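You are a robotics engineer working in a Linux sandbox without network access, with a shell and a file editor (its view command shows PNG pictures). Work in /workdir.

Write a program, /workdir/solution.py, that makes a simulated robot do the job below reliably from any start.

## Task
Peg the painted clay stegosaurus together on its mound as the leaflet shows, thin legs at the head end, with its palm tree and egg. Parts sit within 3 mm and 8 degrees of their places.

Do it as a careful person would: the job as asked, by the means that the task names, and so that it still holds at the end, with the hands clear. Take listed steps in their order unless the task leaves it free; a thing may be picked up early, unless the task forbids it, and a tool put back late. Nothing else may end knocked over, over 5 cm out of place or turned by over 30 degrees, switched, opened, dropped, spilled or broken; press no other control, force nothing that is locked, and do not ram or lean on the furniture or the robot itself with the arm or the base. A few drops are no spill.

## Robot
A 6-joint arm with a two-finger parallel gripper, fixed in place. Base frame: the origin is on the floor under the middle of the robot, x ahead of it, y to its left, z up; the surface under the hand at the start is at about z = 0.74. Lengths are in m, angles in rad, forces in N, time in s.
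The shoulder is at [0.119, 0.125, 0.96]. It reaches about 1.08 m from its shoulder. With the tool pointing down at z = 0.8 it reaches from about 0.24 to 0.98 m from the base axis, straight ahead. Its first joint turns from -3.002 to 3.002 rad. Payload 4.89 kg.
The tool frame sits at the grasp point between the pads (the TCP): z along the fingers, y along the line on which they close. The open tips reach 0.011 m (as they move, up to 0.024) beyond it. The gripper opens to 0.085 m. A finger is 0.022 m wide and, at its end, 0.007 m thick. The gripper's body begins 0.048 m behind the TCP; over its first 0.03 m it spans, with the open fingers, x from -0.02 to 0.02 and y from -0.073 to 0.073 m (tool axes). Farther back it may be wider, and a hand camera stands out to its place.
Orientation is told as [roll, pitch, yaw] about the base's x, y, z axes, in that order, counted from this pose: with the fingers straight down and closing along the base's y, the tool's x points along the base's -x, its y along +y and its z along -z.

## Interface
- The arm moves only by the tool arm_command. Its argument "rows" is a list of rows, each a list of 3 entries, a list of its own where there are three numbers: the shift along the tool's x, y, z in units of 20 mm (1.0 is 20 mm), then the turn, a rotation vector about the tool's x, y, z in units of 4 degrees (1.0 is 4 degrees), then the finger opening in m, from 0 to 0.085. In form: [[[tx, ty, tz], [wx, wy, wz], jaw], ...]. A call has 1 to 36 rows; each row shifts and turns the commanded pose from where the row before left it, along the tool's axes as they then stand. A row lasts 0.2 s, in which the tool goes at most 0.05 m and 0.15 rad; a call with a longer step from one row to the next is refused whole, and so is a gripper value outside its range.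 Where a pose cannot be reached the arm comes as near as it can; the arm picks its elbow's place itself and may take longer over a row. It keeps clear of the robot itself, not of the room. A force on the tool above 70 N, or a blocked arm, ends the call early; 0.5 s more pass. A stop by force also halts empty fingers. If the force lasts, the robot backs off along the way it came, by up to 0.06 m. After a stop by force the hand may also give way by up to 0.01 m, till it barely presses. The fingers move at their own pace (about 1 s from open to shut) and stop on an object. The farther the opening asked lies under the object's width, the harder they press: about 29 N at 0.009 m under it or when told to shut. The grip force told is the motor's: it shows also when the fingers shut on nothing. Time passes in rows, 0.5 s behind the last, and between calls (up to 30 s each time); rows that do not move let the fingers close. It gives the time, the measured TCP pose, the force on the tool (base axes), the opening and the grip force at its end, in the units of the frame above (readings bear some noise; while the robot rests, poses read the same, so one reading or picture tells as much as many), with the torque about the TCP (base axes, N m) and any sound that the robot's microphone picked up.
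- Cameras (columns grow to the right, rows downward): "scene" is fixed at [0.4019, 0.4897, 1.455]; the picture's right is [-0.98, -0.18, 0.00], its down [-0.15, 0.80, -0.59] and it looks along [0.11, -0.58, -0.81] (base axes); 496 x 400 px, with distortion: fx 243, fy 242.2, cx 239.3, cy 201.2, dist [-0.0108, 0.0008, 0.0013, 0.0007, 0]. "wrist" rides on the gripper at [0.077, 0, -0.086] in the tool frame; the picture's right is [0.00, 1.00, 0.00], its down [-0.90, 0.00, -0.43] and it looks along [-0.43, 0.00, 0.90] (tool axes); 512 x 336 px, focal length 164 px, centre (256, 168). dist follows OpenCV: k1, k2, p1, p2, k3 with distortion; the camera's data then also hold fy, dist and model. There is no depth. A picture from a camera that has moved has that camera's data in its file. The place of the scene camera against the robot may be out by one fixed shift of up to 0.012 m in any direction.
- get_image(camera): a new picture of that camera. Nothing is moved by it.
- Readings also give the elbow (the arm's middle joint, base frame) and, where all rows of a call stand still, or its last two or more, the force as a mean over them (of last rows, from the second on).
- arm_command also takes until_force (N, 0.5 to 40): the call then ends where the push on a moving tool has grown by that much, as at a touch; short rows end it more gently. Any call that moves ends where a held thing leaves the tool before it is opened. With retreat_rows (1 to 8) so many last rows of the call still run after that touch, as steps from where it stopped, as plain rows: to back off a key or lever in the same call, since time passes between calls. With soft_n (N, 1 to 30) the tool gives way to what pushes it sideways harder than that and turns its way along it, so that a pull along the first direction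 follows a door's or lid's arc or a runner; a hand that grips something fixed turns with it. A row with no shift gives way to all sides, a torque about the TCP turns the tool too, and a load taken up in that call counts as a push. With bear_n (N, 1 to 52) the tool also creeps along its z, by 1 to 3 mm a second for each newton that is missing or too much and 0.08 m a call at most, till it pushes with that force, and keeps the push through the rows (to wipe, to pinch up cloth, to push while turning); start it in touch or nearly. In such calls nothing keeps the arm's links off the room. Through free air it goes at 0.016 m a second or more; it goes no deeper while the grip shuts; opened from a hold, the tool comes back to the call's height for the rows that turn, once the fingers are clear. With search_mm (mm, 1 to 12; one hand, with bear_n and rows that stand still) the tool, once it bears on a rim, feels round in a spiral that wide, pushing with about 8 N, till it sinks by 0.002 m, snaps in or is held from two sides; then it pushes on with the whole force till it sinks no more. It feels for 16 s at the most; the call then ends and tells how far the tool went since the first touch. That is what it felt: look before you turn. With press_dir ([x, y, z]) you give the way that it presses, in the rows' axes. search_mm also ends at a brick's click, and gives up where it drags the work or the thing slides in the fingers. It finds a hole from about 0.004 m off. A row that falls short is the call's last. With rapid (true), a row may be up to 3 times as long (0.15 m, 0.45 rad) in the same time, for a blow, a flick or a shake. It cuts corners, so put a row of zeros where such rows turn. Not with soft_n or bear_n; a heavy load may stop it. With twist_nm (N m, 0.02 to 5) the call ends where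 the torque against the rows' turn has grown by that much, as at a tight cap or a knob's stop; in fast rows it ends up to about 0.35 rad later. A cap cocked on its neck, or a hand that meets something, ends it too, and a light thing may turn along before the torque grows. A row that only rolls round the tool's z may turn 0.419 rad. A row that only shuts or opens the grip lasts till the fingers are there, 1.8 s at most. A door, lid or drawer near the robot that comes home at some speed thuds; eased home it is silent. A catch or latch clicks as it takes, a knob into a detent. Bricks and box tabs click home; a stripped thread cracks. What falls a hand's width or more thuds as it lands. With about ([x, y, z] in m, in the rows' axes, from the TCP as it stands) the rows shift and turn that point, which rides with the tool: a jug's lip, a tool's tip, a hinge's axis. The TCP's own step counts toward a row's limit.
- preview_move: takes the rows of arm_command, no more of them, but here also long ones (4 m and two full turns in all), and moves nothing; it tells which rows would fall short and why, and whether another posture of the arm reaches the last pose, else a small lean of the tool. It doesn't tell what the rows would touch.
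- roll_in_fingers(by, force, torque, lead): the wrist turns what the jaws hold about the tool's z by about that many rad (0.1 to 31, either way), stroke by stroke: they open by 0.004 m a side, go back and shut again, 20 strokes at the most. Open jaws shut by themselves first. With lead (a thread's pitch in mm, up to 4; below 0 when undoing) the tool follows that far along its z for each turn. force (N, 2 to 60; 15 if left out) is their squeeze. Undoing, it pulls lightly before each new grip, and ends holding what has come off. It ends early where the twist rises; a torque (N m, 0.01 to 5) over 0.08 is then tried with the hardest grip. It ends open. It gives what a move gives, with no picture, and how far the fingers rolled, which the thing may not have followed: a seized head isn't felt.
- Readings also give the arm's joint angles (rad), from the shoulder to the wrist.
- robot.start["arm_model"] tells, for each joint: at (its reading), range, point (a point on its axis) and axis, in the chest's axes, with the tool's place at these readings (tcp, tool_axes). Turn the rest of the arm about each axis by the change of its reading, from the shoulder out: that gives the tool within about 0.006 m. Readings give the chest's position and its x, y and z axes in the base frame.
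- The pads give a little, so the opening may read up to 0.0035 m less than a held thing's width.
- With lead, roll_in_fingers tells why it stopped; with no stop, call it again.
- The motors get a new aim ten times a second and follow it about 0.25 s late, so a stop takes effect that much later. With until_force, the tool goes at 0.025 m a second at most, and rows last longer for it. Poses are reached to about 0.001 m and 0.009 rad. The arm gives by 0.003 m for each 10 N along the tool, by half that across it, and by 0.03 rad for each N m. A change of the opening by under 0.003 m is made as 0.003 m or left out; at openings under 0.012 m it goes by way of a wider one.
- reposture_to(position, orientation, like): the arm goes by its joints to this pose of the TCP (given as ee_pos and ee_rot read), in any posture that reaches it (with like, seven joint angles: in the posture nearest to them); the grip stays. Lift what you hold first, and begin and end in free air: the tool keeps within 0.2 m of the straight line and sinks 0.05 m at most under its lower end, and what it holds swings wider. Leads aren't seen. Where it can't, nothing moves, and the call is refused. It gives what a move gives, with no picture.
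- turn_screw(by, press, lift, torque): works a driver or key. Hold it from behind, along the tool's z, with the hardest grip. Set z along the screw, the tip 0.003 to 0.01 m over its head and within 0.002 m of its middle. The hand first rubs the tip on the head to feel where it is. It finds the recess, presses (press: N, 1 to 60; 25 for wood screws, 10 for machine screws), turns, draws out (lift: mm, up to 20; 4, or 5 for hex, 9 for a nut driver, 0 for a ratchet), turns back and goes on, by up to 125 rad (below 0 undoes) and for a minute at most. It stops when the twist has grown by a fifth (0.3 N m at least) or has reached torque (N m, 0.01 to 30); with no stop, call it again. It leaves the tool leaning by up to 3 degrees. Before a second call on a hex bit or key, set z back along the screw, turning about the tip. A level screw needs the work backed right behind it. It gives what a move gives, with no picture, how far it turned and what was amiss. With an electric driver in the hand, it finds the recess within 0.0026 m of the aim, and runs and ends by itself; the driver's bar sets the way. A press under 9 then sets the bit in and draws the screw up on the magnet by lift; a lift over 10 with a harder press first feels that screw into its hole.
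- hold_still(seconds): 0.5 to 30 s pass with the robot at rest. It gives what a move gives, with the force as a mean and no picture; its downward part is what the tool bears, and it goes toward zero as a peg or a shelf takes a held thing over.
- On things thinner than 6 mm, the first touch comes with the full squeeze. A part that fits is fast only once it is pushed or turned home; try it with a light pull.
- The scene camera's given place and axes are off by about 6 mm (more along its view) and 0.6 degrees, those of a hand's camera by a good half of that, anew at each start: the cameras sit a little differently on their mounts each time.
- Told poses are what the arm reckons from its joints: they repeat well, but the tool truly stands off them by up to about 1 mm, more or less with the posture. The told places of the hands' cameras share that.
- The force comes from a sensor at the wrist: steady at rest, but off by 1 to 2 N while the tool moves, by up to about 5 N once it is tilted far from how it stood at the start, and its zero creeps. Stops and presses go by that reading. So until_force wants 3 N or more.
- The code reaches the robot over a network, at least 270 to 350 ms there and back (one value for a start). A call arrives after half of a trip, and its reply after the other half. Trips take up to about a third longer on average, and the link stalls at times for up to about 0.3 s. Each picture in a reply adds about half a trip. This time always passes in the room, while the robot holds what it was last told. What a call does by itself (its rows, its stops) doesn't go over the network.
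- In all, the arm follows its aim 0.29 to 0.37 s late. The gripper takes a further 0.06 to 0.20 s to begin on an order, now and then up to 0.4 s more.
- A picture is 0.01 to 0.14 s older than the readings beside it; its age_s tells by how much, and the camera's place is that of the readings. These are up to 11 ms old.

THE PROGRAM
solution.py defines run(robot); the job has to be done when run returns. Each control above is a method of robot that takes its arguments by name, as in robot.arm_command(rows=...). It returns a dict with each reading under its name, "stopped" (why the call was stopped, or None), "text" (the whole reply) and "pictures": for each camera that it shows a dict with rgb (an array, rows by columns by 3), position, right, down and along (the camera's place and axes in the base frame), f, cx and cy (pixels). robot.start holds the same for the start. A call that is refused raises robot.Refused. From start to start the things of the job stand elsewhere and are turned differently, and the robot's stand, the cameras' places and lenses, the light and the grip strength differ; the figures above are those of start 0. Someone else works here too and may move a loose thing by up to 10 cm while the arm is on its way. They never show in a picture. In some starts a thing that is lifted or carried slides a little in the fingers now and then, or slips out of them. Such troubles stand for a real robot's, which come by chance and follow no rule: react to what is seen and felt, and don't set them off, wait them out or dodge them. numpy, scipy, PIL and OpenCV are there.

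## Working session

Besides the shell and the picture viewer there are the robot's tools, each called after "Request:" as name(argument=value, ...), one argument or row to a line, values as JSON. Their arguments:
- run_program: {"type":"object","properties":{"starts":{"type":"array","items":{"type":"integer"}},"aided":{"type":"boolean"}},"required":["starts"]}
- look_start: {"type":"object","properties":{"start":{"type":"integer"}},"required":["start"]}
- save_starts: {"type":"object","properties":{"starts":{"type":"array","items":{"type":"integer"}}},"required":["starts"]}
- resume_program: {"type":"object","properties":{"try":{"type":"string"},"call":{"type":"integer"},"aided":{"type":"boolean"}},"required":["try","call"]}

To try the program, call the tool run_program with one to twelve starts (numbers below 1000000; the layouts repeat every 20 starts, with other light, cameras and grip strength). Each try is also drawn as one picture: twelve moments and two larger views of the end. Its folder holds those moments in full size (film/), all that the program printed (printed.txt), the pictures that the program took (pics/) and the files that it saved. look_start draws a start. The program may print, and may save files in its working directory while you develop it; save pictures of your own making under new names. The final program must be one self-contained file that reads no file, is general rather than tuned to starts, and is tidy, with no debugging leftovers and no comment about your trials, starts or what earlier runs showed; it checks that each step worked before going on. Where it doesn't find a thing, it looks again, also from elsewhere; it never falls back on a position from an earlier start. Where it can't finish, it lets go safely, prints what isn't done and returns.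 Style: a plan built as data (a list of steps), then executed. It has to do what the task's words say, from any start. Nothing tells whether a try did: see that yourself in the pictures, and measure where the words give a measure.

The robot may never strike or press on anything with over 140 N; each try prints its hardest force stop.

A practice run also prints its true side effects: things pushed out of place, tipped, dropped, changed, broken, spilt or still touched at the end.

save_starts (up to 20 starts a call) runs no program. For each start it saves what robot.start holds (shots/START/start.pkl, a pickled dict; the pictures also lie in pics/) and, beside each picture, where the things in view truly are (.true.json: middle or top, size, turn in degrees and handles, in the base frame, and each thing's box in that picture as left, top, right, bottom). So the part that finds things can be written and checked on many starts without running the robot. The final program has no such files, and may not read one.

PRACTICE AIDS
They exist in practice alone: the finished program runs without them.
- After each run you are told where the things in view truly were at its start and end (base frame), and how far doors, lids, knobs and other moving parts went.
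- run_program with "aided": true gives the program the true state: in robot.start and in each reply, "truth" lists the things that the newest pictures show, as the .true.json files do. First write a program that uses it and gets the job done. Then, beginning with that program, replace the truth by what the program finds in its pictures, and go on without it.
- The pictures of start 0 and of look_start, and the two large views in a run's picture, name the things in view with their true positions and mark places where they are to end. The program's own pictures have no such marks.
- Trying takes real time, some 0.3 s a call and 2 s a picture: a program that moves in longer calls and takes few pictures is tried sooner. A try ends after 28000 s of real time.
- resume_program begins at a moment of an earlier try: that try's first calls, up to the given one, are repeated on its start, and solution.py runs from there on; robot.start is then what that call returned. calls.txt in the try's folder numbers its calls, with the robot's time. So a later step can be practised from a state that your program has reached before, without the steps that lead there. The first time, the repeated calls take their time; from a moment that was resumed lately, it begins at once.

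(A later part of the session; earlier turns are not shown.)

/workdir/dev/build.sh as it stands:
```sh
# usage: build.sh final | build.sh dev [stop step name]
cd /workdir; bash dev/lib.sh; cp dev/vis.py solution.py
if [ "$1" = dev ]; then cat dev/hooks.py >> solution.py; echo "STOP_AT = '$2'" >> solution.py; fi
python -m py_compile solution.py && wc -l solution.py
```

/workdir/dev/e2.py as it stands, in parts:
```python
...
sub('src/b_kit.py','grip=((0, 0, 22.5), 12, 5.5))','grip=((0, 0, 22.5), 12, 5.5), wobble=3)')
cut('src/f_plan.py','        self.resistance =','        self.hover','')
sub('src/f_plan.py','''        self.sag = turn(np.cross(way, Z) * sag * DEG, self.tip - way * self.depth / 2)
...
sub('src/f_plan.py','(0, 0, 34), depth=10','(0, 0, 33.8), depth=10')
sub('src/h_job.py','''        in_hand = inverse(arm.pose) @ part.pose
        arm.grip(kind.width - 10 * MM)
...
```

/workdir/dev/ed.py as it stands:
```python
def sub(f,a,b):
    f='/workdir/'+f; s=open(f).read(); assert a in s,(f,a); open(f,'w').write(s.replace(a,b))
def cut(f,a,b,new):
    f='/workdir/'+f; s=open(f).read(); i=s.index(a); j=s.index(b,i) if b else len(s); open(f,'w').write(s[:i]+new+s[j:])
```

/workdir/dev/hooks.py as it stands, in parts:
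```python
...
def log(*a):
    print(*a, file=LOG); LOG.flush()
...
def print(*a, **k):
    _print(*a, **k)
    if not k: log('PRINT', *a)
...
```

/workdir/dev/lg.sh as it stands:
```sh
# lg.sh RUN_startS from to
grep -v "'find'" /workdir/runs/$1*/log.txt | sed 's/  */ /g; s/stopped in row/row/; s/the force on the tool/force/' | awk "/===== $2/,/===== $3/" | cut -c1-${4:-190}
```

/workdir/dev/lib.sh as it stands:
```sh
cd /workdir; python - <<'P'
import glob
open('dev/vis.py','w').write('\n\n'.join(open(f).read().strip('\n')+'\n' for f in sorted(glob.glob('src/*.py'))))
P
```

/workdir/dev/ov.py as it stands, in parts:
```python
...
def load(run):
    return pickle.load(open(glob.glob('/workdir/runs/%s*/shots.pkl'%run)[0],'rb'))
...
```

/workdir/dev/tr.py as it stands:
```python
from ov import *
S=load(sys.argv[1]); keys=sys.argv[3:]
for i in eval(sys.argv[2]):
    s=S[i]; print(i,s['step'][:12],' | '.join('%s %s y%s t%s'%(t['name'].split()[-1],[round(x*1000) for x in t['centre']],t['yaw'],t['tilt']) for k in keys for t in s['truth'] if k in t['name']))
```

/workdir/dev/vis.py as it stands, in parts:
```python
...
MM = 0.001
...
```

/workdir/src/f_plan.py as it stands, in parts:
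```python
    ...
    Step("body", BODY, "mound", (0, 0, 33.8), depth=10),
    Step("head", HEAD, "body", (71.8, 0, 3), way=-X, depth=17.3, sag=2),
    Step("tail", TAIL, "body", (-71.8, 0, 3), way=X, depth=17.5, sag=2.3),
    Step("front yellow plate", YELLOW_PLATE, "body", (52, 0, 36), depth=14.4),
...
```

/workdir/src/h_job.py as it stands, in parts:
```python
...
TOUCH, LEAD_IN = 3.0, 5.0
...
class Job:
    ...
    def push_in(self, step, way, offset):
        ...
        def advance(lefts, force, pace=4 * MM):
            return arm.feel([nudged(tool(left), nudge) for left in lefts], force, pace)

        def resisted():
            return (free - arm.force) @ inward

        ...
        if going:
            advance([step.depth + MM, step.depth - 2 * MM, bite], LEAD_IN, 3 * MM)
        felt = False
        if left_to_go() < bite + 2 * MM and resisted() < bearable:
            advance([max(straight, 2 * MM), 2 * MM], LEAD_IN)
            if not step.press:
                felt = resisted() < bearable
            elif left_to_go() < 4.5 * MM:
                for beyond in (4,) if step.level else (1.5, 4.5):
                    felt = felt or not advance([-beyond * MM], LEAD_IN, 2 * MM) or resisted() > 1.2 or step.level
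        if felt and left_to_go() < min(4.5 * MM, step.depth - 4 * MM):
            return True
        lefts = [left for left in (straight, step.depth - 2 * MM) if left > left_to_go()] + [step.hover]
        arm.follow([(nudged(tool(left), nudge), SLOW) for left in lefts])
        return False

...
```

Request:
run_program(
  starts=[2,3,4,5,6,7,8,9],
  aided=true,
)

```text
start 2: the program ran to its end; ended at 600 s after 298 calls; force stops 0; side effects: none; picture: runs/011_start2/film.png
truly, at the start (base frame, m): thin green leg middle [0.578, 0.225, 0.782], turned -90.0 degrees; thin green leg middle [0.578, 0.125, 0.782], turned -90.0 degrees; thick green leg middle [0.578, 0.075, 0.782], turned -90.0 degrees; thick green leg middle [0.578, 0.175, 0.782], turned -90.0 degrees; green dinosaur body middle [0.773, 0.365, 0.78], turned -90.0 degrees; green dinosaur head middle [0.588, 0.378, 0.765], turned -90.0 degrees; green dinosaur tail middle [0.678, 0.363, 0.764], turned -90.0 degrees; yellow back plate middle [0.583, -0.065, 0.771], turned -90.0 degrees; orange back plate middle [0.583, -0.185, 0.774], turned -90.0 degrees; red back plate middle [0.643, -0.065, 0.778], turned -90.0 degrees; orange back plate middle [0.583, -0.125, 0.774], turned -90.0 degrees; yellow back plate middle [0.643, -0.125, 0.771], turned -90.0 degrees; cream tail spike middle [0.643, -0.185, 0.774], turned -90.0 degrees; cream tail spike middle [0.578, -0.005, 0.774], turned -90.0 degrees; brown palm trunk middle [0.728, -0.065, 0.814], turned -90.0 degrees; green palm crown middle [0.793, -0.13, 0.765], turned -90.0 degrees
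truly, at the end (base frame, m): thin green leg middle [0.722, 0.15, 0.788], turned -90.0 degrees; thick green leg middle [0.723, 0.09, 0.788], turned -90.0 degrees; green dinosaur body middle [0.738, 0.12, 0.834], turned -90.0 degrees; green dinosaur head middle [0.739, 0.216, 0.821], turned -91.0 degrees; green dinosaur tail middle [0.737, 0.01, 0.82], turned -91.0 degrees; yellow back plate middle [0.739, 0.172, 0.86], turned -90.0 degrees; orange back plate middle [0.738, 0.093, 0.869], turned -90.0 degrees; red back plate middle [0.738, 0.12, 0.875], turned -90.0 degrees; orange back plate middle [0.738, 0.147, 0.869], turned -90.0 degrees; yellow back plate middle [0.738, 0.068, 0.86], turned -92.0 degrees; cream tail spike middle [0.738, -0.03, 0.831], turned -90.0 degrees; cream tail spike middle [0.737, -0.002, 0.832], turned -91.0 degrees; brown palm trunk middle [0.781, 0.038, 0.82], turned -90.0 degrees; green palm crown middle [0.782, 0.038, 0.885], turned -91.0 degrees; blue clay egg middle [0.702, 0.195, 0.778], turned -90.0 degrees; brown clay mound middle [0.738, 0.12, 0.762], turned -90.0 degrees
The stegosaurus is complete.

start 3: the program ran to its end; ended at 273 s after 136 calls; force stops 0; side effects: none; picture: runs/011_start3/film.png
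truly, at the start (base frame, m): thin green leg middle [0.578, 0.225, 0.782], turned -90.0 degrees; thin green leg middle [0.578, 0.125, 0.782], turned -90.0 degrees; thick green leg middle [0.578, 0.075, 0.782], turned -90.0 degrees; thick green leg middle [0.578, 0.175, 0.782], turned -90.0 degrees; green dinosaur body middle [0.773, 0.365, 0.78], turned -90.0 degrees; green dinosaur head middle [0.588, 0.378, 0.765], turned -90.0 degrees; green dinosaur tail middle [0.678, 0.363, 0.764], turned -90.0 degrees; yellow back plate middle [0.583, -0.065, 0.771], turned -90.0 degrees; orange back plate middle [0.583, -0.185, 0.774], turned -90.0 degrees; red back plate middle [0.643, -0.065, 0.778], turned -90.0 degrees; orange back plate middle [0.583, -0.125, 0.774], turned -90.0 degrees; yellow back plate middle [0.643, -0.125, 0.771], turned -90.0 degrees; cream tail spike middle [0.643, -0.185, 0.774], turned -90.0 degrees; cream tail spike middle [0.578, -0.005, 0.774], turned -90.0 degrees; brown palm trunk middle [0.728, -0.065, 0.814], turned -90.0 degrees; green palm crown middle [0.793, -0.13, 0.765], turned -90.0 degrees
truly, at the end (base frame, m): thin green leg middle [0.722, 0.15, 0.788], turned -88.0 degrees; thick green leg middle [0.722, 0.09, 0.788], turned -88.0 degrees; green dinosaur body middle [0.738, 0.12, 0.834], turned -89.0 degrees; green dinosaur head middle [0.737, 0.22, 0.82], turned -90.0 degrees; green dinosaur tail middle [0.678, 0.362, 0.764], turned -90.0 degrees; yellow back plate middle [0.583, -0.065, 0.771], turned -90.0 degrees; orange back plate middle [0.583, -0.185, 0.774], turned -90.0 degrees; red back plate middle [0.643, -0.065, 0.778], turned -90.0 degrees; orange back plate middle [0.583, -0.125, 0.774], turned -90.0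 degrees; yellow back plate middle [0.643, -0.125, 0.771], turned -90.0 degrees; cream tail spike middle [0.643, -0.185, 0.774], turned -90.0 degrees; cream tail spike middle [0.578, -0.005, 0.774], turned -90.0 degrees; brown palm trunk middle [0.728, -0.065, 0.814], turned -90.0 degrees; green palm crown middle [0.793, -0.13, 0.765], turned -90.0 degrees; blue clay egg middle [0.728, -0.185, 0.772], turned -90.0 degrees; brown clay mound middle [0.738, 0.12, 0.762], turned -90.0 degrees
head: the head did not stay; trying again
Stopped: there is no room for the hand at the head.
Not done: head, tail, front yellow plate, front orange plate, red plate, hind orange plate, hind yellow plate, inner tail spike, outer tail spike, egg, palm trunk, palm crown

start 4: the program ran to its end; ended at 622 s after 302 calls; force stops 0; side effects: none; picture: runs/011_start4/film.png
truly, at the start (base frame, m): thin green leg middle [0.578, 0.225, 0.782], turned -90.0 degrees; thin green leg middle [0.578, 0.125, 0.782], turned -90.0 degrees; thick green leg middle [0.578, 0.075, 0.782], turned -90.0 degrees; thick green leg middle [0.578, 0.175, 0.782], turned -90.0 degrees; green dinosaur body middle [0.773, 0.365, 0.78], turned -90.0 degrees; green dinosaur head middle [0.588, 0.378, 0.765], turned -90.0 degrees; green dinosaur tail middle [0.678, 0.363, 0.764], turned -90.0 degrees; yellow back plate middle [0.583, -0.065, 0.771], turned -90.0 degrees; orange back plate middle [0.583, -0.185, 0.774], turned -90.0 degrees; red back plate middle [0.643, -0.065, 0.778], turned -90.0 degrees; orange back plate middle [0.583, -0.125, 0.774], turned -90.0 degrees; yellow back plate middle [0.643, -0.125, 0.771], turned -90.0 degrees; cream tail spike middle [0.578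, -0.005, 0.774], turned -90.0 degrees; brown palm trunk middle [0.728, -0.065, 0.814], turned -90.0 degrees; green palm crown middle [0.793, -0.13, 0.765], turned -90.0 degrees; blue clay egg middle [0.728, -0.185, 0.772], turned -90.0 degrees
truly, at the end (base frame, m): thin green leg middle [0.723, 0.151, 0.788], turned -90.0 degrees; thick green leg middle [0.723, 0.09, 0.788], turned -89.0 degrees; green dinosaur body middle [0.739, 0.121, 0.834], turned -89.0 degrees; green dinosaur head middle [0.738, 0.217, 0.821], turned -90.0 degrees; green dinosaur tail middle [0.74, 0.011, 0.82], turned -89.0 degrees; yellow back plate middle [0.738, 0.174, 0.86], turned -89.0 degrees; orange back plate middle [0.739, 0.095, 0.869], turned -89.0 degrees; red back plate middle [0.739, 0.121, 0.875], turned -87.0 degrees; orange back plate middle [0.738, 0.149, 0.869], turned -89.0 degrees; yellow back plate middle [0.74, 0.069, 0.86], turned -89.0 degrees; cream tail spike middle [0.741, -0.029, 0.831], turned -90.0 degrees; cream tail spike middle [0.741, -0.001, 0.832], turned -90.0 degrees; brown palm trunk middle [0.781, 0.038, 0.82], turned -89.0 degrees; green palm crown middle [0.781, 0.038, 0.885], turned -90.0 degrees; blue clay egg middle [0.702, 0.195, 0.778], turned -90.0 degrees; brown clay mound middle [0.738, 0.12, 0.762], turned -90.0 degrees
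The stegosaurus is complete.

start 5: the program ran to its end; ended at 601 s after 296 calls; force stops 0; side effects: none; picture: runs/011_start5/film.png
truly, at the start (base frame, m): thin green leg middle [0.578, 0.225, 0.782], turned -90.0 degrees; thin green leg middle [0.578, 0.125, 0.782], turned -90.0 degrees; thick green leg middle [0.578, 0.075, 0.782], turned -90.0 degrees; thick green leg middle [0.578, 0.175, 0.782], turned -90.0 degrees; green dinosaur body middle [0.773, 0.365, 0.78], turned -90.0 degrees; green dinosaur head middle [0.588, 0.378, 0.765], turned -90.0 degrees; green dinosaur tail middle [0.678, 0.363, 0.764], turned -90.0 degrees; yellow back plate middle [0.583, -0.065, 0.771], turned -90.0 degrees; orange back plate middle [0.583, -0.185, 0.774], turned -90.0 degrees; red back plate middle [0.643, -0.065, 0.778], turned -90.0 degrees; orange back plate middle [0.583, -0.125, 0.774], turned -90.0 degrees; yellow back plate middle [0.643, -0.125, 0.771], turned -90.0 degrees; cream tail spike middle [0.643, -0.185, 0.774], turned -90.0 degrees; cream tail spike middle [0.578, -0.005, 0.774], turned -90.0 degrees; brown palm trunk middle [0.728, -0.065, 0.814], turned -90.0 degrees; green palm crown middle [0.793, -0.13, 0.765], turned -90.0 degrees
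truly, at the end (base frame, m): thin green leg middle [0.722, 0.15, 0.788], turned -90.0 degrees; thick green leg middle [0.723, 0.09, 0.788], turned -90.0 degrees; green dinosaur body middle [0.739, 0.121, 0.834], turned -90.0 degrees; green dinosaur head middle [0.738, 0.218, 0.821], turned -90.0 degrees; green dinosaur tail middle [0.739, 0.011, 0.82], turned -90.0 degrees; yellow back plate middle [0.738, 0.173, 0.86], turned -91.0 degrees; orange back plate middle [0.739, 0.094, 0.869], turned -91.0 degrees; red back plate middle [0.739, 0.121, 0.875], turned -91.0 degrees; orange back plate middle [0.738, 0.148, 0.869], turned -91.0 degrees; yellow back plate middle [0.739, 0.069, 0.86], turned -92.0 degrees; cream tail spike middle [0.739, -0.029, 0.831], turned -90.0 degrees; cream tail spike middle [0.739, -0.001, 0.832], turned -90.0 degrees; brown palm trunk middle [0.781, 0.038, 0.82], turned -90.0 degrees; green palm crown middle [0.781, 0.038, 0.885], turned -90.0 degrees; blue clay egg middle [0.702, 0.195, 0.778], turned -90.0 degrees; brown clay mound middle [0.738, 0.12, 0.762], turned -90.0 degrees
tail: the tail had moved; trying again
The stegosaurus is complete.

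start 6: the program ran to its end; ended at 595 s after 300 calls; force stops 0; side effects: none; picture: runs/011_start6/film.png
truly, at the start (base frame, m): thin green leg middle [0.578, 0.225, 0.782], turned -90.0 degrees; thin green leg middle [0.578, 0.125, 0.782], turned -90.0 degrees; thick green leg middle [0.578, 0.075, 0.782], turned -90.0 degrees; thick green leg middle [0.578, 0.175, 0.782], turned -90.0 degrees; green dinosaur body middle [0.773, 0.365, 0.78], turned -90.0 degrees; green dinosaur head middle [0.588, 0.378, 0.765], turned -90.0 degrees; green dinosaur tail middle [0.678, 0.363, 0.764], turned -90.0 degrees; yellow back plate middle [0.583, -0.065, 0.771], turned -90.0 degrees; orange back plate middle [0.583, -0.185, 0.774], turned -90.0 degrees; red back plate middle [0.643, -0.065, 0.778], turned -90.0 degrees; orange back plate middle [0.583, -0.125, 0.774], turned -90.0 degrees; yellow back plate middle [0.643, -0.125, 0.771], turned -90.0 degrees; cream tail spike middle [0.578, -0.005, 0.774], turned -90.0 degrees; brown palm trunk middle [0.728, -0.065, 0.814], turned -90.0 degrees; green palm crown middle [0.793, -0.13, 0.765], turned -90.0 degrees; blue clay egg middle [0.728, -0.185, 0.772], turned -90.0 degrees
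truly, at the end (base frame, m): thin green leg middle [0.723, 0.15, 0.788], turned -90.0 degrees; thick green leg middle [0.723, 0.09, 0.788], turned -90.0 degrees; green dinosaur body middle [0.739, 0.119, 0.834], turned -90.0 degrees; green dinosaur head middle [0.738, 0.215, 0.821], turned -90.0 degrees; green dinosaur tail middle [0.74, 0.009, 0.82], turned -89.0 degrees; yellow back plate middle [0.738, 0.171, 0.86], turned -90.0 degrees; orange back plate middle [0.739, 0.092, 0.869], turned -91.0 degrees; red back plate middle [0.739, 0.119, 0.875], turned -90.0 degrees; orange back plate middle [0.738, 0.146, 0.869], turned -91.0 degrees; yellow back plate middle [0.739, 0.067, 0.86], turned -89.0 degrees; cream tail spike middle [0.739, -0.031, 0.831], turned -86.0 degrees; cream tail spike middle [0.739, -0.002, 0.832], turned -90.0 degrees; brown palm trunk middle [0.781, 0.039, 0.82], turned -90.0 degrees; green palm crown middle [0.782, 0.039, 0.885], turned -91.0 degrees; blue clay egg middle [0.702, 0.195, 0.778], turned -90.0 degrees; brown clay mound middle [0.738, 0.12, 0.762], turned -90.0 degrees
The stegosaurus is complete.

start 7: the program ran to its end; ended at 622 s after 301 calls; force stops 0; side effects: none; picture: runs/011_start7/film.png
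truly, at the start (base frame, m): thin green leg middle [0.578, 0.225, 0.782], turned -90.0 degrees; thin green leg middle [0.578, 0.125, 0.782], turned -90.0 degrees; thick green leg middle [0.578, 0.075, 0.782], turned -90.0 degrees; thick green leg middle [0.578, 0.175, 0.782], turned -90.0 degrees; green dinosaur body middle [0.773, 0.365, 0.78], turned -90.0 degrees; green dinosaur head middle [0.588, 0.378, 0.765], turned -90.0 degrees; green dinosaur tail middle [0.678, 0.363, 0.764], turned -90.0 degrees; yellow back plate middle [0.583, -0.065, 0.771], turned -90.0 degrees; orange back plate middle [0.583, -0.185, 0.774], turned -90.0 degrees; red back plate middle [0.643, -0.065, 0.778], turned -90.0 degrees; orange back plate middle [0.583, -0.125, 0.774], turned -90.0 degrees; yellow back plate middle [0.643, -0.125, 0.771], turned -90.0 degrees; cream tail spike middle [0.643, -0.185, 0.774], turned -90.0 degrees; cream tail spike middle [0.578, -0.005, 0.774], turned -90.0 degrees; brown palm trunk middle [0.728, -0.065, 0.814], turned -90.0 degrees; green palm crown middle [0.793, -0.13, 0.765], turned -90.0 degrees
truly, at the end (base frame, m): thin green leg middle [0.722, 0.15, 0.788], turned -91.0 degrees; thick green leg middle [0.722, 0.09, 0.788], turned -90.0 degrees; green dinosaur body middle [0.737, 0.12, 0.834], turned -90.0 degrees; green dinosaur head middle [0.738, 0.216, 0.821], turned -90.0 degrees; green dinosaur tail middle [0.736, 0.01, 0.819], turned -91.0 degrees; yellow back plate middle [0.737, 0.172, 0.86], turned -90.0 degrees; orange back plate middle [0.737, 0.093, 0.869], turned -89.0 degrees; red back plate middle [0.737, 0.121, 0.875], turned -91.0 degrees; orange back plate middle [0.737, 0.147, 0.869], turned -90.0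 degrees; yellow back plate middle [0.736, 0.069, 0.86], turned -90.0 degrees; cream tail spike middle [0.734, -0.03, 0.831], turned -90.0 degrees; cream tail spike middle [0.735, -0.001, 0.832], turned -91.0 degrees; brown palm trunk middle [0.781, 0.038, 0.82], turned -91.0 degrees; green palm crown middle [0.781, 0.038, 0.885], turned -90.0 degrees; blue clay egg middle [0.702, 0.195, 0.778], turned -90.0 degrees; brown clay mound middle [0.738, 0.12, 0.762], turned -90.0 degrees
The stegosaurus is complete.

start 8: the program ran to its end; ended at 586 s after 288 calls; force stops 0; side effects: none; picture: runs/011_start8/film.png
truly, at the start (base frame, m): thin green leg middle [0.578, 0.225, 0.782], turned -90.0 degrees; thin green leg middle [0.578, 0.125, 0.782], turned -90.0 degrees; thick green leg middle [0.578, 0.075, 0.782], turned -90.0 degrees; thick green leg middle [0.578, 0.175, 0.782], turned -90.0 degrees; green dinosaur body middle [0.773, 0.365, 0.78], turned -90.0 degrees; green dinosaur head middle [0.588, 0.378, 0.765], turned -90.0 degrees; green dinosaur tail middle [0.678, 0.363, 0.764], turned -90.0 degrees; yellow back plate middle [0.583, -0.065, 0.771], turned -90.0 degrees; orange back plate middle [0.583, -0.185, 0.774], turned -90.0 degrees; red back plate middle [0.643, -0.065, 0.778], turned -90.0 degrees; orange back plate middle [0.583, -0.125, 0.774], turned -90.0 degrees; yellow back plate middle [0.643, -0.125, 0.771], turned -90.0 degrees; cream tail spike middle [0.643, -0.185, 0.774], turned -90.0 degrees; cream tail spike middle [0.578, -0.005, 0.774], turned -90.0 degrees; brown palm trunk middle [0.728, -0.065, 0.814], turned -90.0 degrees; green palm crown middle [0.793, -0.13, 0.765], turned -90.0 degrees
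truly, at the end (base frame, m): thin green leg middle [0.722, 0.15, 0.788], turned -90.0 degrees; thick green leg middle [0.722, 0.09, 0.788], turned -90.0 degrees; green dinosaur body middle [0.737, 0.121, 0.834], turned -90.0 degrees; green dinosaur head middle [0.738, 0.217, 0.821], turned -90.0 degrees; green dinosaur tail middle [0.737, 0.011, 0.82], turned -90.0 degrees; yellow back plate middle [0.737, 0.173, 0.86], turned -90.0 degrees; orange back plate middle [0.737, 0.093, 0.869], turned -90.0 degrees; red back plate middle [0.737, 0.121, 0.875], turned -90.0 degrees; orange back plate middle [0.737, 0.147, 0.869], turned -90.0 degrees; yellow back plate middle [0.737, 0.068, 0.86], turned -90.0 degrees; cream tail spike middle [0.736, -0.029, 0.831], turned -90.0 degrees; cream tail spike middle [0.737, -0.001, 0.832], turned -90.0 degrees; brown palm trunk middle [0.781, 0.038, 0.82], turned -90.0 degrees; green palm crown middle [0.781, 0.038, 0.885], turned -90.0 degrees; blue clay egg middle [0.702, 0.195, 0.778], turned -90.0 degrees; brown clay mound middle [0.738, 0.12, 0.762], turned -90.0 degrees
The stegosaurus is complete.

start 9: the program ran to its end; ended at 612 s after 297 calls; force stops 0; side effects: none; picture: runs/011_start9/film.png
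truly, at the start (base frame, m): thin green leg middle [0.578, 0.225, 0.782], turned -90.0 degrees; thin green leg middle [0.578, 0.125, 0.782], turned -90.0 degrees; thick green leg middle [0.578, 0.075, 0.782], turned -90.0 degrees; thick green leg middle [0.578, 0.175, 0.782], turned -90.0 degrees; green dinosaur body middle [0.773, 0.365, 0.78], turned -90.0 degrees; green dinosaur head middle [0.588, 0.378, 0.765], turned -90.0 degrees; green dinosaur tail middle [0.678, 0.363, 0.764], turned -90.0 degrees; yellow back plate middle [0.583, -0.065, 0.771], turned -90.0 degrees; orange back plate middle [0.583, -0.185, 0.774], turned -90.0 degrees; red back plate middle [0.643, -0.065, 0.778], turned -90.0 degrees; orange back plate middle [0.583, -0.125, 0.774], turned -90.0 degrees; yellow back plate middle [0.643, -0.125, 0.771], turned -90.0 degrees; brown palm trunk middle [0.728, -0.065, 0.814], turned -90.0 degrees; green palm crown middle [0.793, -0.13, 0.765], turned -90.0 degrees; blue clay egg middle [0.728, -0.185, 0.772], turned -90.0 degrees; figure parts board middle [0.688, 0.12, 0.753], turned -90.0 degrees
truly, at the end (base frame, m): thin green leg middle [0.723, 0.151, 0.788], turned -91.0 degrees; thick green leg middle [0.723, 0.091, 0.788], turned -89.0 degrees; green dinosaur body middle [0.738, 0.121, 0.834], turned -90.0 degrees; green dinosaur head middle [0.738, 0.218, 0.821], turned -90.0 degrees; green dinosaur tail middle [0.738, 0.011, 0.819], turned -90.0 degrees; yellow back plate middle [0.738, 0.174, 0.86], turned -91.0 degrees; orange back plate middle [0.738, 0.094, 0.869], turned -89.0 degrees; red back plate middle [0.738, 0.122, 0.875], turned -89.0 degrees; orange back plate middle [0.738, 0.149, 0.869], turned -91.0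 degrees; yellow back plate middle [0.738, 0.07, 0.86], turned -91.0 degrees; cream tail spike middle [0.738, -0.029, 0.831], turned -91.0 degrees; cream tail spike middle [0.737, -0.001, 0.832], turned -90.0 degrees; brown palm trunk middle [0.781, 0.038, 0.82], turned -90.0 degrees; green palm crown middle [0.78, 0.039, 0.885], turned -89.0 degrees; blue clay egg middle [0.702, 0.195, 0.778], turned -90.0 degrees; brown clay mound middle [0.738, 0.12, 0.762], turned -90.0 degrees
tail: the tail had moved; trying again
The stegosaurus is complete.
```

```bash
cd /workdir/dev
bash lg.sh 011_start3 head xx 170 | grep -v remeasure | head -24; cat > st.py <<'P'
import sys,glob,re
for f in sorted(glob.glob('/workdir/runs/%s*/log.txt'%sys.argv[1])):
    t=open(f).read(); out=[]
    for part in t.split('===== ')[1:]:
        name=part.split(' cpu')[0]; n=part.count('SIGHT'); sl=[]
        for m in re.finditer(r'SIGHT.*?\[(.*?)\].*?tilt (\d+).*as gripped\s*\[(.*?)\]',part):
            e=[float(x) for x in m.group(1).split()]; g=[float(x) for x in m.group(3).split()]
            if abs(g[2])>1.5 or abs(e[2])>1.5: sl.append('z%.1f>%.1f'%(g[2],e[2]))
        if n!=1 or sl: out.append('%s:%d %s'%(name,n,','.join(sl[:2])))
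    sup=[(float(m.group(2)),m.group(1)) for m in re.finditer(r"'sits'\] (.*?)  v.*?sup ([\d.]+)",t)]
    rem=[(float(m.group(2)),m.group(1)) for m in re.finditer(r"'measure'\] (.*?)  v \[\d+\] sup ([\d.]+)",t)]
    cal=re.search(r'calibrated .*?\] ([\d.]+) ',t)
    print(f.split('/')[-2],'|'.join(out),'| sits',sorted(sup)[:2],'rem',sorted(rem)[:2])
P
python st.py 011
```

```text
===== head cpu 16.7
 way [27. 0. 26.6] rv[0. 0. 0.] spin 0 skew 0
 217.0 pick/travel [588.8 381.9 813.2] yaw 90 lean [-0.1 0.2] e [ 0.9 0.4 -0.7] F [-0.3 0.8 -0.4] w 41.2 
 217.0 look 32 TRUTH green dinosaur head [0.588, 0.378, 0.765] yaw -90.0 tilt 0
 221.2 pick/feel [588.7 382. 778.2] yaw 90 lean [-0.1 0.2] e [ 0.8 0.4 -0.2] F [-0.2 0.6 -0.2] w 41.2 
 221.2 look 33 TRUTH green dinosaur head [0.588, 0.378, 0.765] yaw -90.0 tilt 0
 223.2 carry_out/pick [587.5 381.6 778.2] yaw 90 lean [-0.1 0.2] e [ 0.7 -0. -0.2] F [-0.3 0.3 -0.6] w 41.2 
 224.8 pick/grip [587.5 381.6 778.2] yaw 90 lean [-0.1 0.2] e [ 0.7 -0. -0.2] F [-0.2 0.4 -0.8] w 25.5 
 229.8 place/travel [738.7 240.1 835.4] yaw 90 lean [-0.1 0.2] e [ 0.7 -0.3 -0.2] F [ 0.2 0.7 -1.4] w 25.5 
 229.8 look 34 TRUTH green dinosaur head [0.738, 0.237, 0.822] yaw -91.0 tilt 0
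 fit ['fit_held', 'fitted'] head hand v [34] sup 0.96 n 72 err 0.48 d [0.06 0.35 0.06] [0. 0.2 0.7] at [ 4.1 0.4 13.4] hd -179.2
 fit ['fit_held', 'fitted'] head hand v [34] sup 0.96 n 71 err 0.47 d [-0.14 0.35 0.45] [0. 0.1 0.7] at [ 3.9 0.4 13.8] hd -179.2
 fit ['fit_held', 'fitted'] head hand v [34] sup 0.96 n 71 err 0.48 d [-0.13 0.35 0.43] [0. 0.1 0.7] at [ 3.9 0.4 13.8] hd -179.2
 fit ['fit_held', 'fitted'] head hand v [34] sup 0.96 n 71 err 0.48 d [-0.11 0.34 0.4 ] [0. 0.1 0.7] at [ 3.9 0.4 13.8] hd -179.2
 fit ['fit_held', 'fitted'] head hand v [34] sup 0.96 n 71 err 0.48 d [-0.13 0.34 0.42] [0. 0.1 0.7] at [ 3.9 0.4 13.8] hd -179.2
 fit ['sight', 'sight'] body v [34] sup 0.72 n 372 err 0.59 d [-1.18 -0.28 -0.17] [-0.2 0.3 -0.2] at [736.8 119.1 834.4] hd 89.8
 SIGHT head true-believed [-0.3 1. 0. ] yaw -91.0 (89.4) tilt 0 (0.2) | as gripped [-0.7 1. -0. ] | body true-believed [ 0.2 0.9 -0.4] yaw -90.0 (89.8) tilt 0 (0.3)
 231.9 advance/feel [738.1 239.4 835. ] yaw 91 lean [-0.1 0.2] e [ 0.6 -0.2 0. ] F [-0.1 0.4 -0.9] w 25.5 
 tip miss [-0.75 0.17 0.03] steps [-1. 0. 0.] [0. 0. 1.]
 233.3 advance/feel [737.3 238.4 834.6] yaw 91 lean [-0.1 0.2] e [ 0.9 -0.1 -0.4] F [ 0.1 1. -1.2] w 25.5 
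 tip miss [-0.36 0.09 0.39] steps [ 0. -0. -0.] [-1. 0. -1.]
 234.7 advance/feel [737.7 237.2 834.6] yaw 91 lean [0.2 0.6] e [ 1.3 -0.2 -0.4] F [-0.1 0.9 -1.2] w 25.5 
 tip miss [-0.27 0.3 0.07] steps [-0. 0. 0.] [0. 0. 0.]
 236.5 advance/feel [737. 231.6 834.9] yaw 91 lean [0.2 0.5] e [ 0.6 0.9 -0.1] F [-0.4 4.1 -0.4] w 25.5 
011_start2  | sits [(0.72, 'orange plate'), (0.78, 'red plate')] rem [(0.71, 'tail spike'), (0.73, 'tail spike')]
011_start3 head:3  | sits [(0.87, 'thin leg'), (0.91, 'thin leg')] rem [(0.88, 'body'), (0.89, 'thin leg')]
011_start4 hind right leg:1 z1.8>1.9|hind left leg:1 z1.6>1.7 | sits [(0.86, 'red plate'), (0.86, 'yellow plate')] rem [(0.58, 'tail spike'), (0.65, 'yellow plate')]
011_start5 hind left leg:2  | sits [(0.88, 'palm trunk'), (0.89, 'thin leg')] rem [(0.0, 'tail'), (0.81, 'yellow plate')]
011_start6  | sits [(0.66, 'yellow plate'), (0.68, 'orange plate')] rem [(0.65, 'yellow plate'), (0.67, 'tail spike')]
011_start7  | sits [(0.79, 'palm trunk'), (0.89, 'thin leg')] rem [(0.6, 'tail spike'), (0.64, 'tail spike')]
011_start8  | sits [(0.84, 'egg'), (0.89, 'orange plate')] rem [(0.57, 'tail spike'), (0.59, 'tail spike')]
011_start9 front yellow plate:2 z0.2>2.4|front orange plate:2 |hind yellow plate:1 z-2.6>0.7 | sits [(0.8, 'palm trunk'), (0.83, 'orange plate')] rem [(0.0, 'tail'), (0.7, 'tail spike')]
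```

```bash
cd /workdir/dev; sed -i 's/grep -v "'"'"'find'"'"'"/grep -v -e "'"'"'find'"'"'" -e fitted/' lg.sh; bash lg.sh 011_start3 head xx 170 | grep -v -e remeasure -e "tip miss" | tail -n +15 | head -28; grep calibrated ../runs/011*/log.txt | cut -c9-200; python tr.py 011_start3 "range(28,38)" leg body head | cut -c1-250
```

```text
 234.7 advance/feel [737.7 237.2 834.6] yaw 91 lean [0.2 0.6] e [ 1.3 -0.2 -0.4] F [-0.1 0.9 -1.2] w 25.5 
 236.5 advance/feel [737. 231.6 834.9] yaw 91 lean [0.2 0.5] e [ 0.6 0.9 -0.1] F [-0.4 4.1 -0.4] w 25.5 
 238.5 place/push_in [736.8 240.6 834.7] yaw 91 lean [0.2 0.6] e [ 0.4 0.4 -0.3] F [-0.1 0.4 -1.5] w 25.5 
 238.5 look 35 TRUTH green dinosaur head [0.736, 0.237, 0.821] yaw -90.0 tilt 1
 fit ['sight', 'sight'] body v [35] sup 0.78 n 368 err 0.55 d [-1.32 -0.89 -0.18] [-0.2 0.3 0.1] at [736.6 118.5 834.4] hd 90.1
 SIGHT head true-believed [-0.4 0.7 -0.3] yaw -90.0 (89.9) tilt 1 (0.7) | as gripped [-0.8 0.6 -0.4] | body true-believed [ 0.4 0.5 -0.4] yaw -90.0 (90.1) tilt 0 (0.3)
 240.7 advance/feel [737.3 238.8 834.2] yaw 91 lean [-0.1 0.2] e [ 0.5 -0.2 -0.9] F [-0.6 0.7 -1.2] w 25.5 
 242.2 advance/feel [736.5 237.8 835.9] yaw 91 lean [-0.1 0.2] e [ 0.8 -0.1 -0.3] F [-0.9 0.7 -1.4] w 25.5 
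 243.6 advance/feel [736.7 236.2 834.9] yaw 91 lean [0.2 0.6] e [ 1. -0.6 -0.2] F [-0.2 0.9 -1.8] w 25.5 
 245.4 advance/feel [736.5 231.8 834.9] yaw 91 lean [0.2 0.5] e [ 0.8 0.7 -0.2] F [-0.7 4.6 -0.6] w 25.5 
 247.3 place/push_in [736.4 240.4 835.1] yaw 91 lean [0.2 0.6] e [ 0.7 -0.2 -0. ] F [-0.5 0.5 -0.7] w 25.5 
 247.3 look 36 TRUTH green dinosaur head [0.736, 0.237, 0.822] yaw -90.0 tilt 1
 fit ['sight', 'sight'] body v [36] sup 0.83 n 365 err 0.55 d [-1.21 -1.11 -0.16] [-0.1 0.3 0.2] at [736.7 118.3 834.4] hd 90.2
 SIGHT head true-believed [-0. 0.8 0.3] yaw -90.0 (90.5) tilt 1 (0.7) | as gripped [-0.4 0.8 0.2] | body true-believed [ 0.3 0.7 -0.4] yaw -90.0 (90.2) tilt 0 (0.3)
 249.4 advance/feel [737.3 238.5 836.1] yaw 91 lean [-0.1 0.2] e [ 0.6 -0.2 -0.6] F [-0.6 0.8 -0.9] w 25.5 
 250.8 advance/feel [735.8 236.7 837.2] yaw 91 lean [ 0.1 -0.6] e [ 0.2 -0.9 -0.6] F [ 0.1 0.4 -1.4] w 25.5 
 252.2 advance/feel [737.2 237.1 837.1] yaw 91 lean [ 0.1 -0.6] e [ 0.5 -0.5 -0.7] F [ 0.2 0.8 -1.4] w 25.5 
 254.0 advance/feel [736.9 229.6 836.6] yaw 90 lean [0. 0.] e [ 0.2 -0.2 -1.2] F [-0.2 0.7 -2.3] w 25.5 
 256.2 advance/feel [737.7 218.3 837.5] yaw 90 lean [0. 0.] e [ 0.9 -0.7 -0.3] F [-0.3 0.8 -3.6] w 25.5 
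 258.1 advance/feel [737.3 213.7 838. ] yaw 90 lean [0. 0.] e [0.5 0.7 0.2] F [-0.1 4.2 -1.3] w 25.5 
 259.9 place/grip [737.7 212.1 838. ] yaw 90 lean [0. 0.] e [ 0.9 -0.9 0.2] F [-0.1 1.5 -0.6] w 34.5 
 261.9 carry_out/place [737.3 212.5 870.1] yaw 90 lean [0. 0.] e [ 0.5 -0.5 -0.1] F [-0.2 0.7 -0.7] w 34.5 
 261.9 look 37 TRUTH green dinosaur head [0.737, 0.22, 0.82] yaw -90.0 tilt 3
 fit ['place', 'sits'] head v [37] sup 0.97 n 80 err 0.20 d [-0.84 2.75 0.48] [ 0.9 -0.1 1. ] at [737.2 216.8 821.2] hd 91.0
 267.8 look_at/travel [763.5 173.5 980.6] yaw 0 lean [-0. 0.1] e [ 0.5 -0.6 -0.2] F [-0.2 0.7 -0.7] w 85.1 
 267.8 look 38 TRUTH green dinosaur head [0.737, 0.22, 0.82] yaw -90.0 tilt 3
 270.1 look_at/travel [763.5 253.6 980.4] yaw 0 lean [-0.1 0.1] e [ 0.5 -0.5 -0.4] F [-0.3 0.3 -0.8] w 85.1 
 270.1 look 39 TRUTH green dinosaur head [0.737, 0.22, 0.82] yaw -90.0 tilt 3
011_start2/log.txt:calibrated [737.9 120.1 772.6] rv[ 0.  0. 90.] 0.048482574749513674 [ 1.2 -1.7 -2.9] rv[-0.1 -0.1 -0.5] tint [-0.01 -0.03]
011_start3/log.txt:calibrated [737.9 119.4 772.2] rv[ 0.   0.  89.9] 0.05183306685410116 [ 0.4 -0.5 -2.2] rv[-0.1 -0.2 -0.1] tint [0.   0.01]
011_start4/log.txt:calibrated [739.  120.8 771.5] rv[ 0.  0. 90.] 0.06171250439210496 [-1.4  2.2 -4.2] rv[ 0.3  0.  -0. ] tint [0.04 0.01]
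011_start5/log.txt:calibrated [738.1 120.1 772.3] rv[ 0.  0. 90.] 0.06063658275851935 [ 3.5 -2.4 -0.6] rv[ 0.2  0.2 -0.3] tint [-0.01 -0.02]
011_start6/log.txt:calibrated [738.8 120.4 771.7] rv[ 0.  0. 90.] 0.06917645864825772 [-0.7  1.7 -0.4] rv[-0.   0.3 -0.3] tint [-0.02 -0.06]
011_start7/log.txt:calibrated [738.1 120.2 773.3] rv[ 0.  0. 90.] 0.0719052837452665 [-0.4 -2.8  7.7] rv[-0.3 -0.3  0.2] tint [-0.04 -0.01]
011_start8/log.txt:calibrated [737.9 119.8 772.5] rv[ 0.   0.  90.1] 0.08341351474041403 [-2.  -1.1  1.5] rv[-0.1 -0.1 -0.2] tint [0.01 0.03]
011_start9/log.txt:calibrated [737.8 120.8 771.9] rv[ 0.  0. 90.] 0.06115341413662634 [ 1.4  0.3 -2. ] rv[-0.3 -0.1  0.1] tint [-0.02 -0.03]
28 body leg [722, 150, 788] y-90.0 t0 | leg [753, 150, 788] y-90.0 t0 | leg [754, 90, 788] y-90.0 t0 | leg [723, 90, 788] y-90.0 t0 | body [773, 365, 780] y-90.0 t0 | head [588, 378, 765] y-90.0 t0
29 body leg [722, 150, 788] y-90.0 t0 | leg [753, 150, 788] y-90.0 t0 | leg [754, 90, 788] y-90.0 t0 | leg [723, 90, 788] y-90.0 t0 | body [773, 365, 780] y-90.0 t0 | head [588, 378, 765] y-90.0 t0
30 body leg [722, 150, 788] y-90.0 t0 | leg [753, 150, 788] y-90.0 t0 | leg [754, 90, 788] y-90.0 t0 | leg [723, 90, 788] y-90.0 t0 | body [738, 120, 855] y-90.0 t0 | head [588, 378, 765] y-90.0 t0
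31 body leg [722, 150, 788] y-90.0 t0 | leg [753, 150, 788] y-90.0 t0 | leg [753, 90, 788] y-90.0 t0 | leg [722, 90, 788] y-90.0 t0 | body [737, 120, 834] y-90.0 t0 | head [588, 378, 765] y-90.0 t0
32 head leg [722, 150, 788] y-90.0 t0 | leg [753, 150, 788] y-90.0 t0 | leg [753, 90, 788] y-90.0 t0 | leg [722, 90, 788] y-90.0 t0 | body [737, 120, 834] y-90.0 t0 | head [588, 378, 765] y-90.0 t0
33 head leg [722, 150, 788] y-90.0 t0 | leg [753, 150, 788] y-90.0 t0 | leg [753, 90, 788] y-90.0 t0 | leg [722, 90, 788] y-90.0 t0 | body [737, 120, 834] y-90.0 t0 | head [588, 378, 765] y-90.0 t0
34 head leg [722, 150, 788] y-90.0 t0 | leg [753, 150, 788] y-90.0 t0 | leg [753, 90, 788] y-90.0 t0 | leg [722, 90, 788] y-90.0 t0 | body [737, 120, 834] y-90.0 t0 | head [738, 237, 822] y-91.0 t0
35 head leg [722, 150, 788] y-90.0 t0 | leg [753, 150, 788] y-90.0 t0 | leg [753, 90, 788] y-90.0 t0 | leg [722, 90, 788] y-90.0 t0 | body [737, 119, 834] y-90.0 t0 | head [736, 237, 821] y-90.0 t1
36 head leg [722, 150, 788] y-90.0 t0 | leg [753, 150, 788] y-90.0 t0 | leg [753, 90, 788] y-90.0 t0 | leg [722, 89, 788] y-90.0 t0 | body [737, 119, 834] y-90.0 t0 | head [736, 237, 822] y-90.0 t1
37 head leg [722, 150, 788] y-88.0 t0 | leg [753, 150, 788] y-87.0 t0 | leg [754, 90, 788] y-89.0 t0 | leg [722, 90, 788] y-88.0 t0 | body [738, 120, 834] y-89.0 t0 | head [737, 220, 820] y-90.0 t3
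```

```bash
cd /workdir/dev; cat > st2.py <<'P'
import sys,glob,re
import numpy as np
for step in sys.argv[2:]:
  for f in sorted(glob.glob('/workdir/runs/%s*/log.txt'%sys.argv[1])):
    t=open(f).read()
    for part in t.split('===== ')[1:]:
        if not part.startswith(step+' cpu'): continue
        part=part.split('SIGHT')[-1]; L=part.split('tip miss')[-2].strip().split('\n')[-1:]+part.split('tip miss')[-1].split('\n')[1:]
        out=[];F0=None
        for l in L:
            m=re.search(r'(feel|grip) \[(.*?)\].*e \[(.*?)\] F \[(.*?)\]',l)
            if m:
                p,e,F=[np.array(m.group(i).split(),float) for i in (2,3,4)]
                if F0 is None: F0=F; continue
                out.append('%s%.1f/%.1f F%s'%('STOP' if 'STOP' in l else '',p[1],p[2],','.join('%.1f'%x for x in F-F0)))
        print(f.split('/')[-2][4:],step,' | '.join(out[:-1]))
P
python st2.py 011 head tail "outer tail spike"; python - <<'P'
import re,glob,numpy as np,collections
D=collections.defaultdict(list)
for f in sorted(glob.glob('/workdir/runs/011*/log.txt')):
    t=open(f).read(); c=np.array(re.search(r'calibrated \[(.*?)\]',t).group(1).split(),float); off=np.array([738.2,120.2,772])-c
    for part in t.split('===== ')[1:]:
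        name=part.split(' cpu')[0]; m=re.search(r'SIGHT \w+ true-believed \[(.*?)\].*\| \w+ true-believed \[(.*?)\]',part)
        if m: D[name].append([np.array(m.group(i).split(),float) for i in (1,2)])
for n,v in D.items():
    v=np.array(v); d=v[:,0]-v[:,1]; print(n,'held',v[:,0].mean(0).round(2),'host',v[:,1].mean(0).round(2),'rel',d.mean(0).round(2),'sd',d.std(0).round(2))
P
```

```text
start2 head 231.4/836.8 F0.1,0.1,0.2 | 220.2/836.8 F0.1,0.2,0.3 | 215.0/837.9 F0.0,3.8,1.5
start3 head 229.6/836.6 F-0.4,-0.1,-0.9 | 218.3/837.5 F-0.5,0.0,-2.2 | 213.7/838.0 F-0.3,3.4,0.1
start4 head 230.4/835.8 F-0.4,-0.2,-0.1 | 219.9/835.6 F-1.2,0.1,-0.3 | 214.7/836.8 F-0.5,3.2,0.8
start5 head 230.8/836.3 F-0.7,0.6,-0.8 | 219.8/836.4 F-0.3,0.7,-0.3 | 214.5/837.0 F-0.5,3.8,0.9
start6 head 231.1/834.3 F0.0,0.6,0.6 | 220.4/834.2 F-1.3,0.4,1.1 | STOP217.3/834.9 F-0.4,2.8,0.9
start7 head 230.4/836.7 F-0.3,0.5,-1.0 | 219.7/836.4 F-0.5,0.5,0.4 | 214.1/837.2 F-0.8,3.9,1.0
start8 head 232.4/832.7 F-0.6,0.7,0.8 | 221.2/832.7 F-0.3,0.7,1.2 | 216.3/833.5 F-0.5,4.0,1.9
start9 head 231.9/834.2 F0.5,0.9,0.4 | 221.4/834.0 F1.0,1.0,-0.1 | 216.1/834.7 F0.3,3.5,1.8
start2 tail 5.1/835.7 F0.3,0.0,0.5 | 15.7/835.6 F0.5,-0.1,0.3 | 20.7/836.4 F0.2,-3.6,1.6
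start4 tail 4.4/834.5 F0.0,0.5,0.2 | 15.4/834.7 F0.1,0.3,0.7 | 19.9/835.3 F-0.8,-3.3,1.4
start5 tail 3.4/834.5 F-0.3,0.4,0.4 | 14.7/834.3 F-0.4,-0.3,-0.1 | 19.0/835.2 F-0.8,-2.9,0.6
start6 tail 5.4/835.0 F-0.6,0.6,0.1 | 16.7/835.0 F-0.4,0.7,0.6 | 21.4/835.6 F-0.8,-3.3,1.5
start7 tail 4.2/837.3 F-0.2,0.5,-0.2 | 15.2/837.3 F0.1,0.5,-0.4 | 20.3/838.0 F0.2,-2.7,0.6
start8 tail 4.7/833.2 F0.5,0.2,0.4 | 15.4/833.2 F0.1,-0.3,0.4 | 20.4/833.4 F0.2,-2.6,1.0
start9 tail 6.1/835.3 F1.0,0.4,0.2 | 16.4/834.9 F1.3,0.0,0.8 | 20.9/836.1 F1.0,-3.4,2.6
start2 outer tail spike -32.0/857.0 F0.1,0.1,0.2 | -31.7/850.0 F0.2,-0.1,-0.2
start4 outer tail spike -28.6/855.5 F0.1,0.1,-0.1 | -28.6/848.5 F-0.2,0.4,-0.1
start5 outer tail spike -29.2/858.4 F-0.7,0.0,0.3 | -28.7/851.7 F-0.5,-0.1,0.4
start6 outer tail spike -31.9/859.8 F0.0,-0.9,-0.3 | -32.0/852.6 F0.6,0.0,-0.1
start7 outer tail spike -30.9/861.9 F0.5,-1.3,0.0 | -29.8/854.6 F0.0,0.0,-0.5
start8 outer tail spike -30.0/860.7 F0.6,0.2,0.5 | -29.9/853.8 F0.4,-0.2,0.6
start9 outer tail spike -30.1/856.6 F1.0,0.5,-0.1 | -29.9/850.5 F1.4,0.6,0.6
head held [-0.1  -0.14  0.28] host [-0.18 -0.03 -0.45] rel [ 0.08 -0.11  0.72] sd [0.5  0.49 0.18]
tail held [-0.29 -0.47 -0.5 ] host [-0.67 -0.27 -0.56] rel [ 0.39 -0.2   0.06] sd [0.63 0.71 0.32]
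front yellow plate held [-0.2  -0.23  0.57] host [-0.23 -0.66 -0.57] rel [0.03 0.43 1.14] sd [0.56 0.6  0.74]
front orange plate held [-0.1  -0.46  0.06] host [-0.14 -0.61 -0.59] rel [0.04 0.16 0.64] sd [0.59 0.49 0.24]
red plate held [-0.34 -0.27  0.09] host [-0.3  -0.51 -0.54] rel [-0.04  0.24  0.63] sd [0.69 0.46 0.54]
hind orange plate held [-0.24 -0.44 -0.23] host [-0.24 -0.39 -0.51] rel [ 0.   -0.06  0.29] sd [0.63 0.59 0.51]
hind yellow plate held [-0.36 -0.49 -0.  ] host [-0.19 -0.19 -0.51] rel [-0.17 -0.3   0.51] sd [0.68 0.47 0.34]
inner tail spike held [-0.16 -0.14 -0.29] host [-0.19 -0.79 -0.06] rel [ 0.03  0.64 -0.23] sd [0.75 0.52 0.37]
outer tail spike held [-0.29 -0.14 -0.03] host [-0.27 -0.89 -0.33] rel [-0.01  0.74  0.3 ] sd [0.62 0.4  0.86]
palm crown held [ 0.04 -0.31 -0.17] host [-0.46 -0.2  -0.77] rel [ 0.5  -0.11  0.6 ] sd [0.43 0.24 0.22]
front right leg held [-0.47 -0.5   0.67] host [-0.33 -0.6   0.3 ] rel [-0.13  0.1   0.37] sd [0.26 0.36 0.45]
hind right leg held [-0.37 -0.7   1.1 ] host [-0.37 -0.5   0.3 ] rel [ 0.  -0.2  0.8] sd [0.14 0.08 0.42]
front left leg held [-0.7  -0.13  1.1 ] host [-0.43 -0.6   0.3 ] rel [-0.27  0.47  0.8 ] sd [0.12 0.25 0.36]
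hind left leg held [-0.6  -0.33  0.67] host [-0.2  -0.37  0.3 ] rel [-0.4   0.03  0.37] sd [0.22 0.26 0.62]
body held [-0.2  -0.33 -0.33] host [-0.47 -0.67  0.3 ] rel [ 0.27  0.33 -0.63] sd [0.75 0.17 0.4 ]
egg held [ 0.5  -0.15  0.55] host [-0.1 -0.7  0.2] rel [0.6  0.55 0.35] sd [0.   0.65 0.65]
```

```bash
cd /workdir/dev; cat > e5.py <<'P'
from ed import *
sub('src/f_plan.py','(71.8, 0, 3), way=-X, depth=17.3,','(73.2, 0, 3.2), way=-X, depth=15.9,')
sub('src/f_plan.py','(-71.8, 0, 3), way=X, depth=17.5,','(-73.2, 0, 3.1), way=X, depth=16.1,')
sub('src/h_job.py','''                for beyond in (4,) if step.level else (1.5, 4.5):
                    felt = felt or not advance([-beyond * MM], LEAD_IN, 2 * MM) or resisted() > 1.2 or step.level
''','''                for beyond in (1.5, 3, 4.5):
                    felt = felt or not advance([-beyond * MM], LEAD_IN, 2 * MM) or resisted() > 1.8
''')
P
python e5.py; cd ..; bash dev/build.sh dev; python - <<'P'
import pickle,glob,numpy as np
s=pickle.load(open(sorted(glob.glob('/workdir/shots/*/start.pkl'))[0],'rb'))
m=s['arm_model']; print(m if len(str(m))<2500 else str(m)[:2500]); print([k for k in s])
P
```

```text
1509 solution.py
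{'at': [-0.44454, -0.15516, 0.0, 1.98479, 1.82963, 1.57115, -0.44454], 'range': [[-2.96706, 2.96706], [-1.65806, 1.95477], [0.0, 0.0], [0.03491, 2.86234], [-1.15192, 4.76475], [-2.96706, 2.96706], [-3.05433, 3.05433]], 'point': [[0.06, 0.0, 0.0], [0.1193, 0.1246, 0.0], [0.1193, 0.1246, 0.0], [0.0037, 0.0346, 0.4199], [0.3458, -0.1284, 0.3196], [0.4004, -0.0137, 0.3196], [0.4907, -0.0567, 0.2196]], 'axis': [[0.0, 0.0, 1.0], [0.43, 0.9028, 0.0], [0.0, 0.0, 0.0], [0.43, 0.9028, 0.0], [-0.43, -0.9028, 0.0], [-0.9028, 0.43, 0.0], [-0.0002, -0.0003, -1.0]], 'slides': [False, False, False, False, False, False, False], 'tcp': [0.4907, -0.0568, 0.0775], 'tool_axes': [[-1.0, -0.0001, 0.0002], [-0.0001, 1.0, -0.0003], [-0.0002, -0.0003, -1.0]]}
['stopped', 'text', 'time', 'ee_pos', 'ee_rot', 'ft_force', 'wrist_torque', 'grip_width', 'grasp_force', 'joint angles', 'elbow', 'chest position', 'chest axes', 'pictures', 'arm_model']
```

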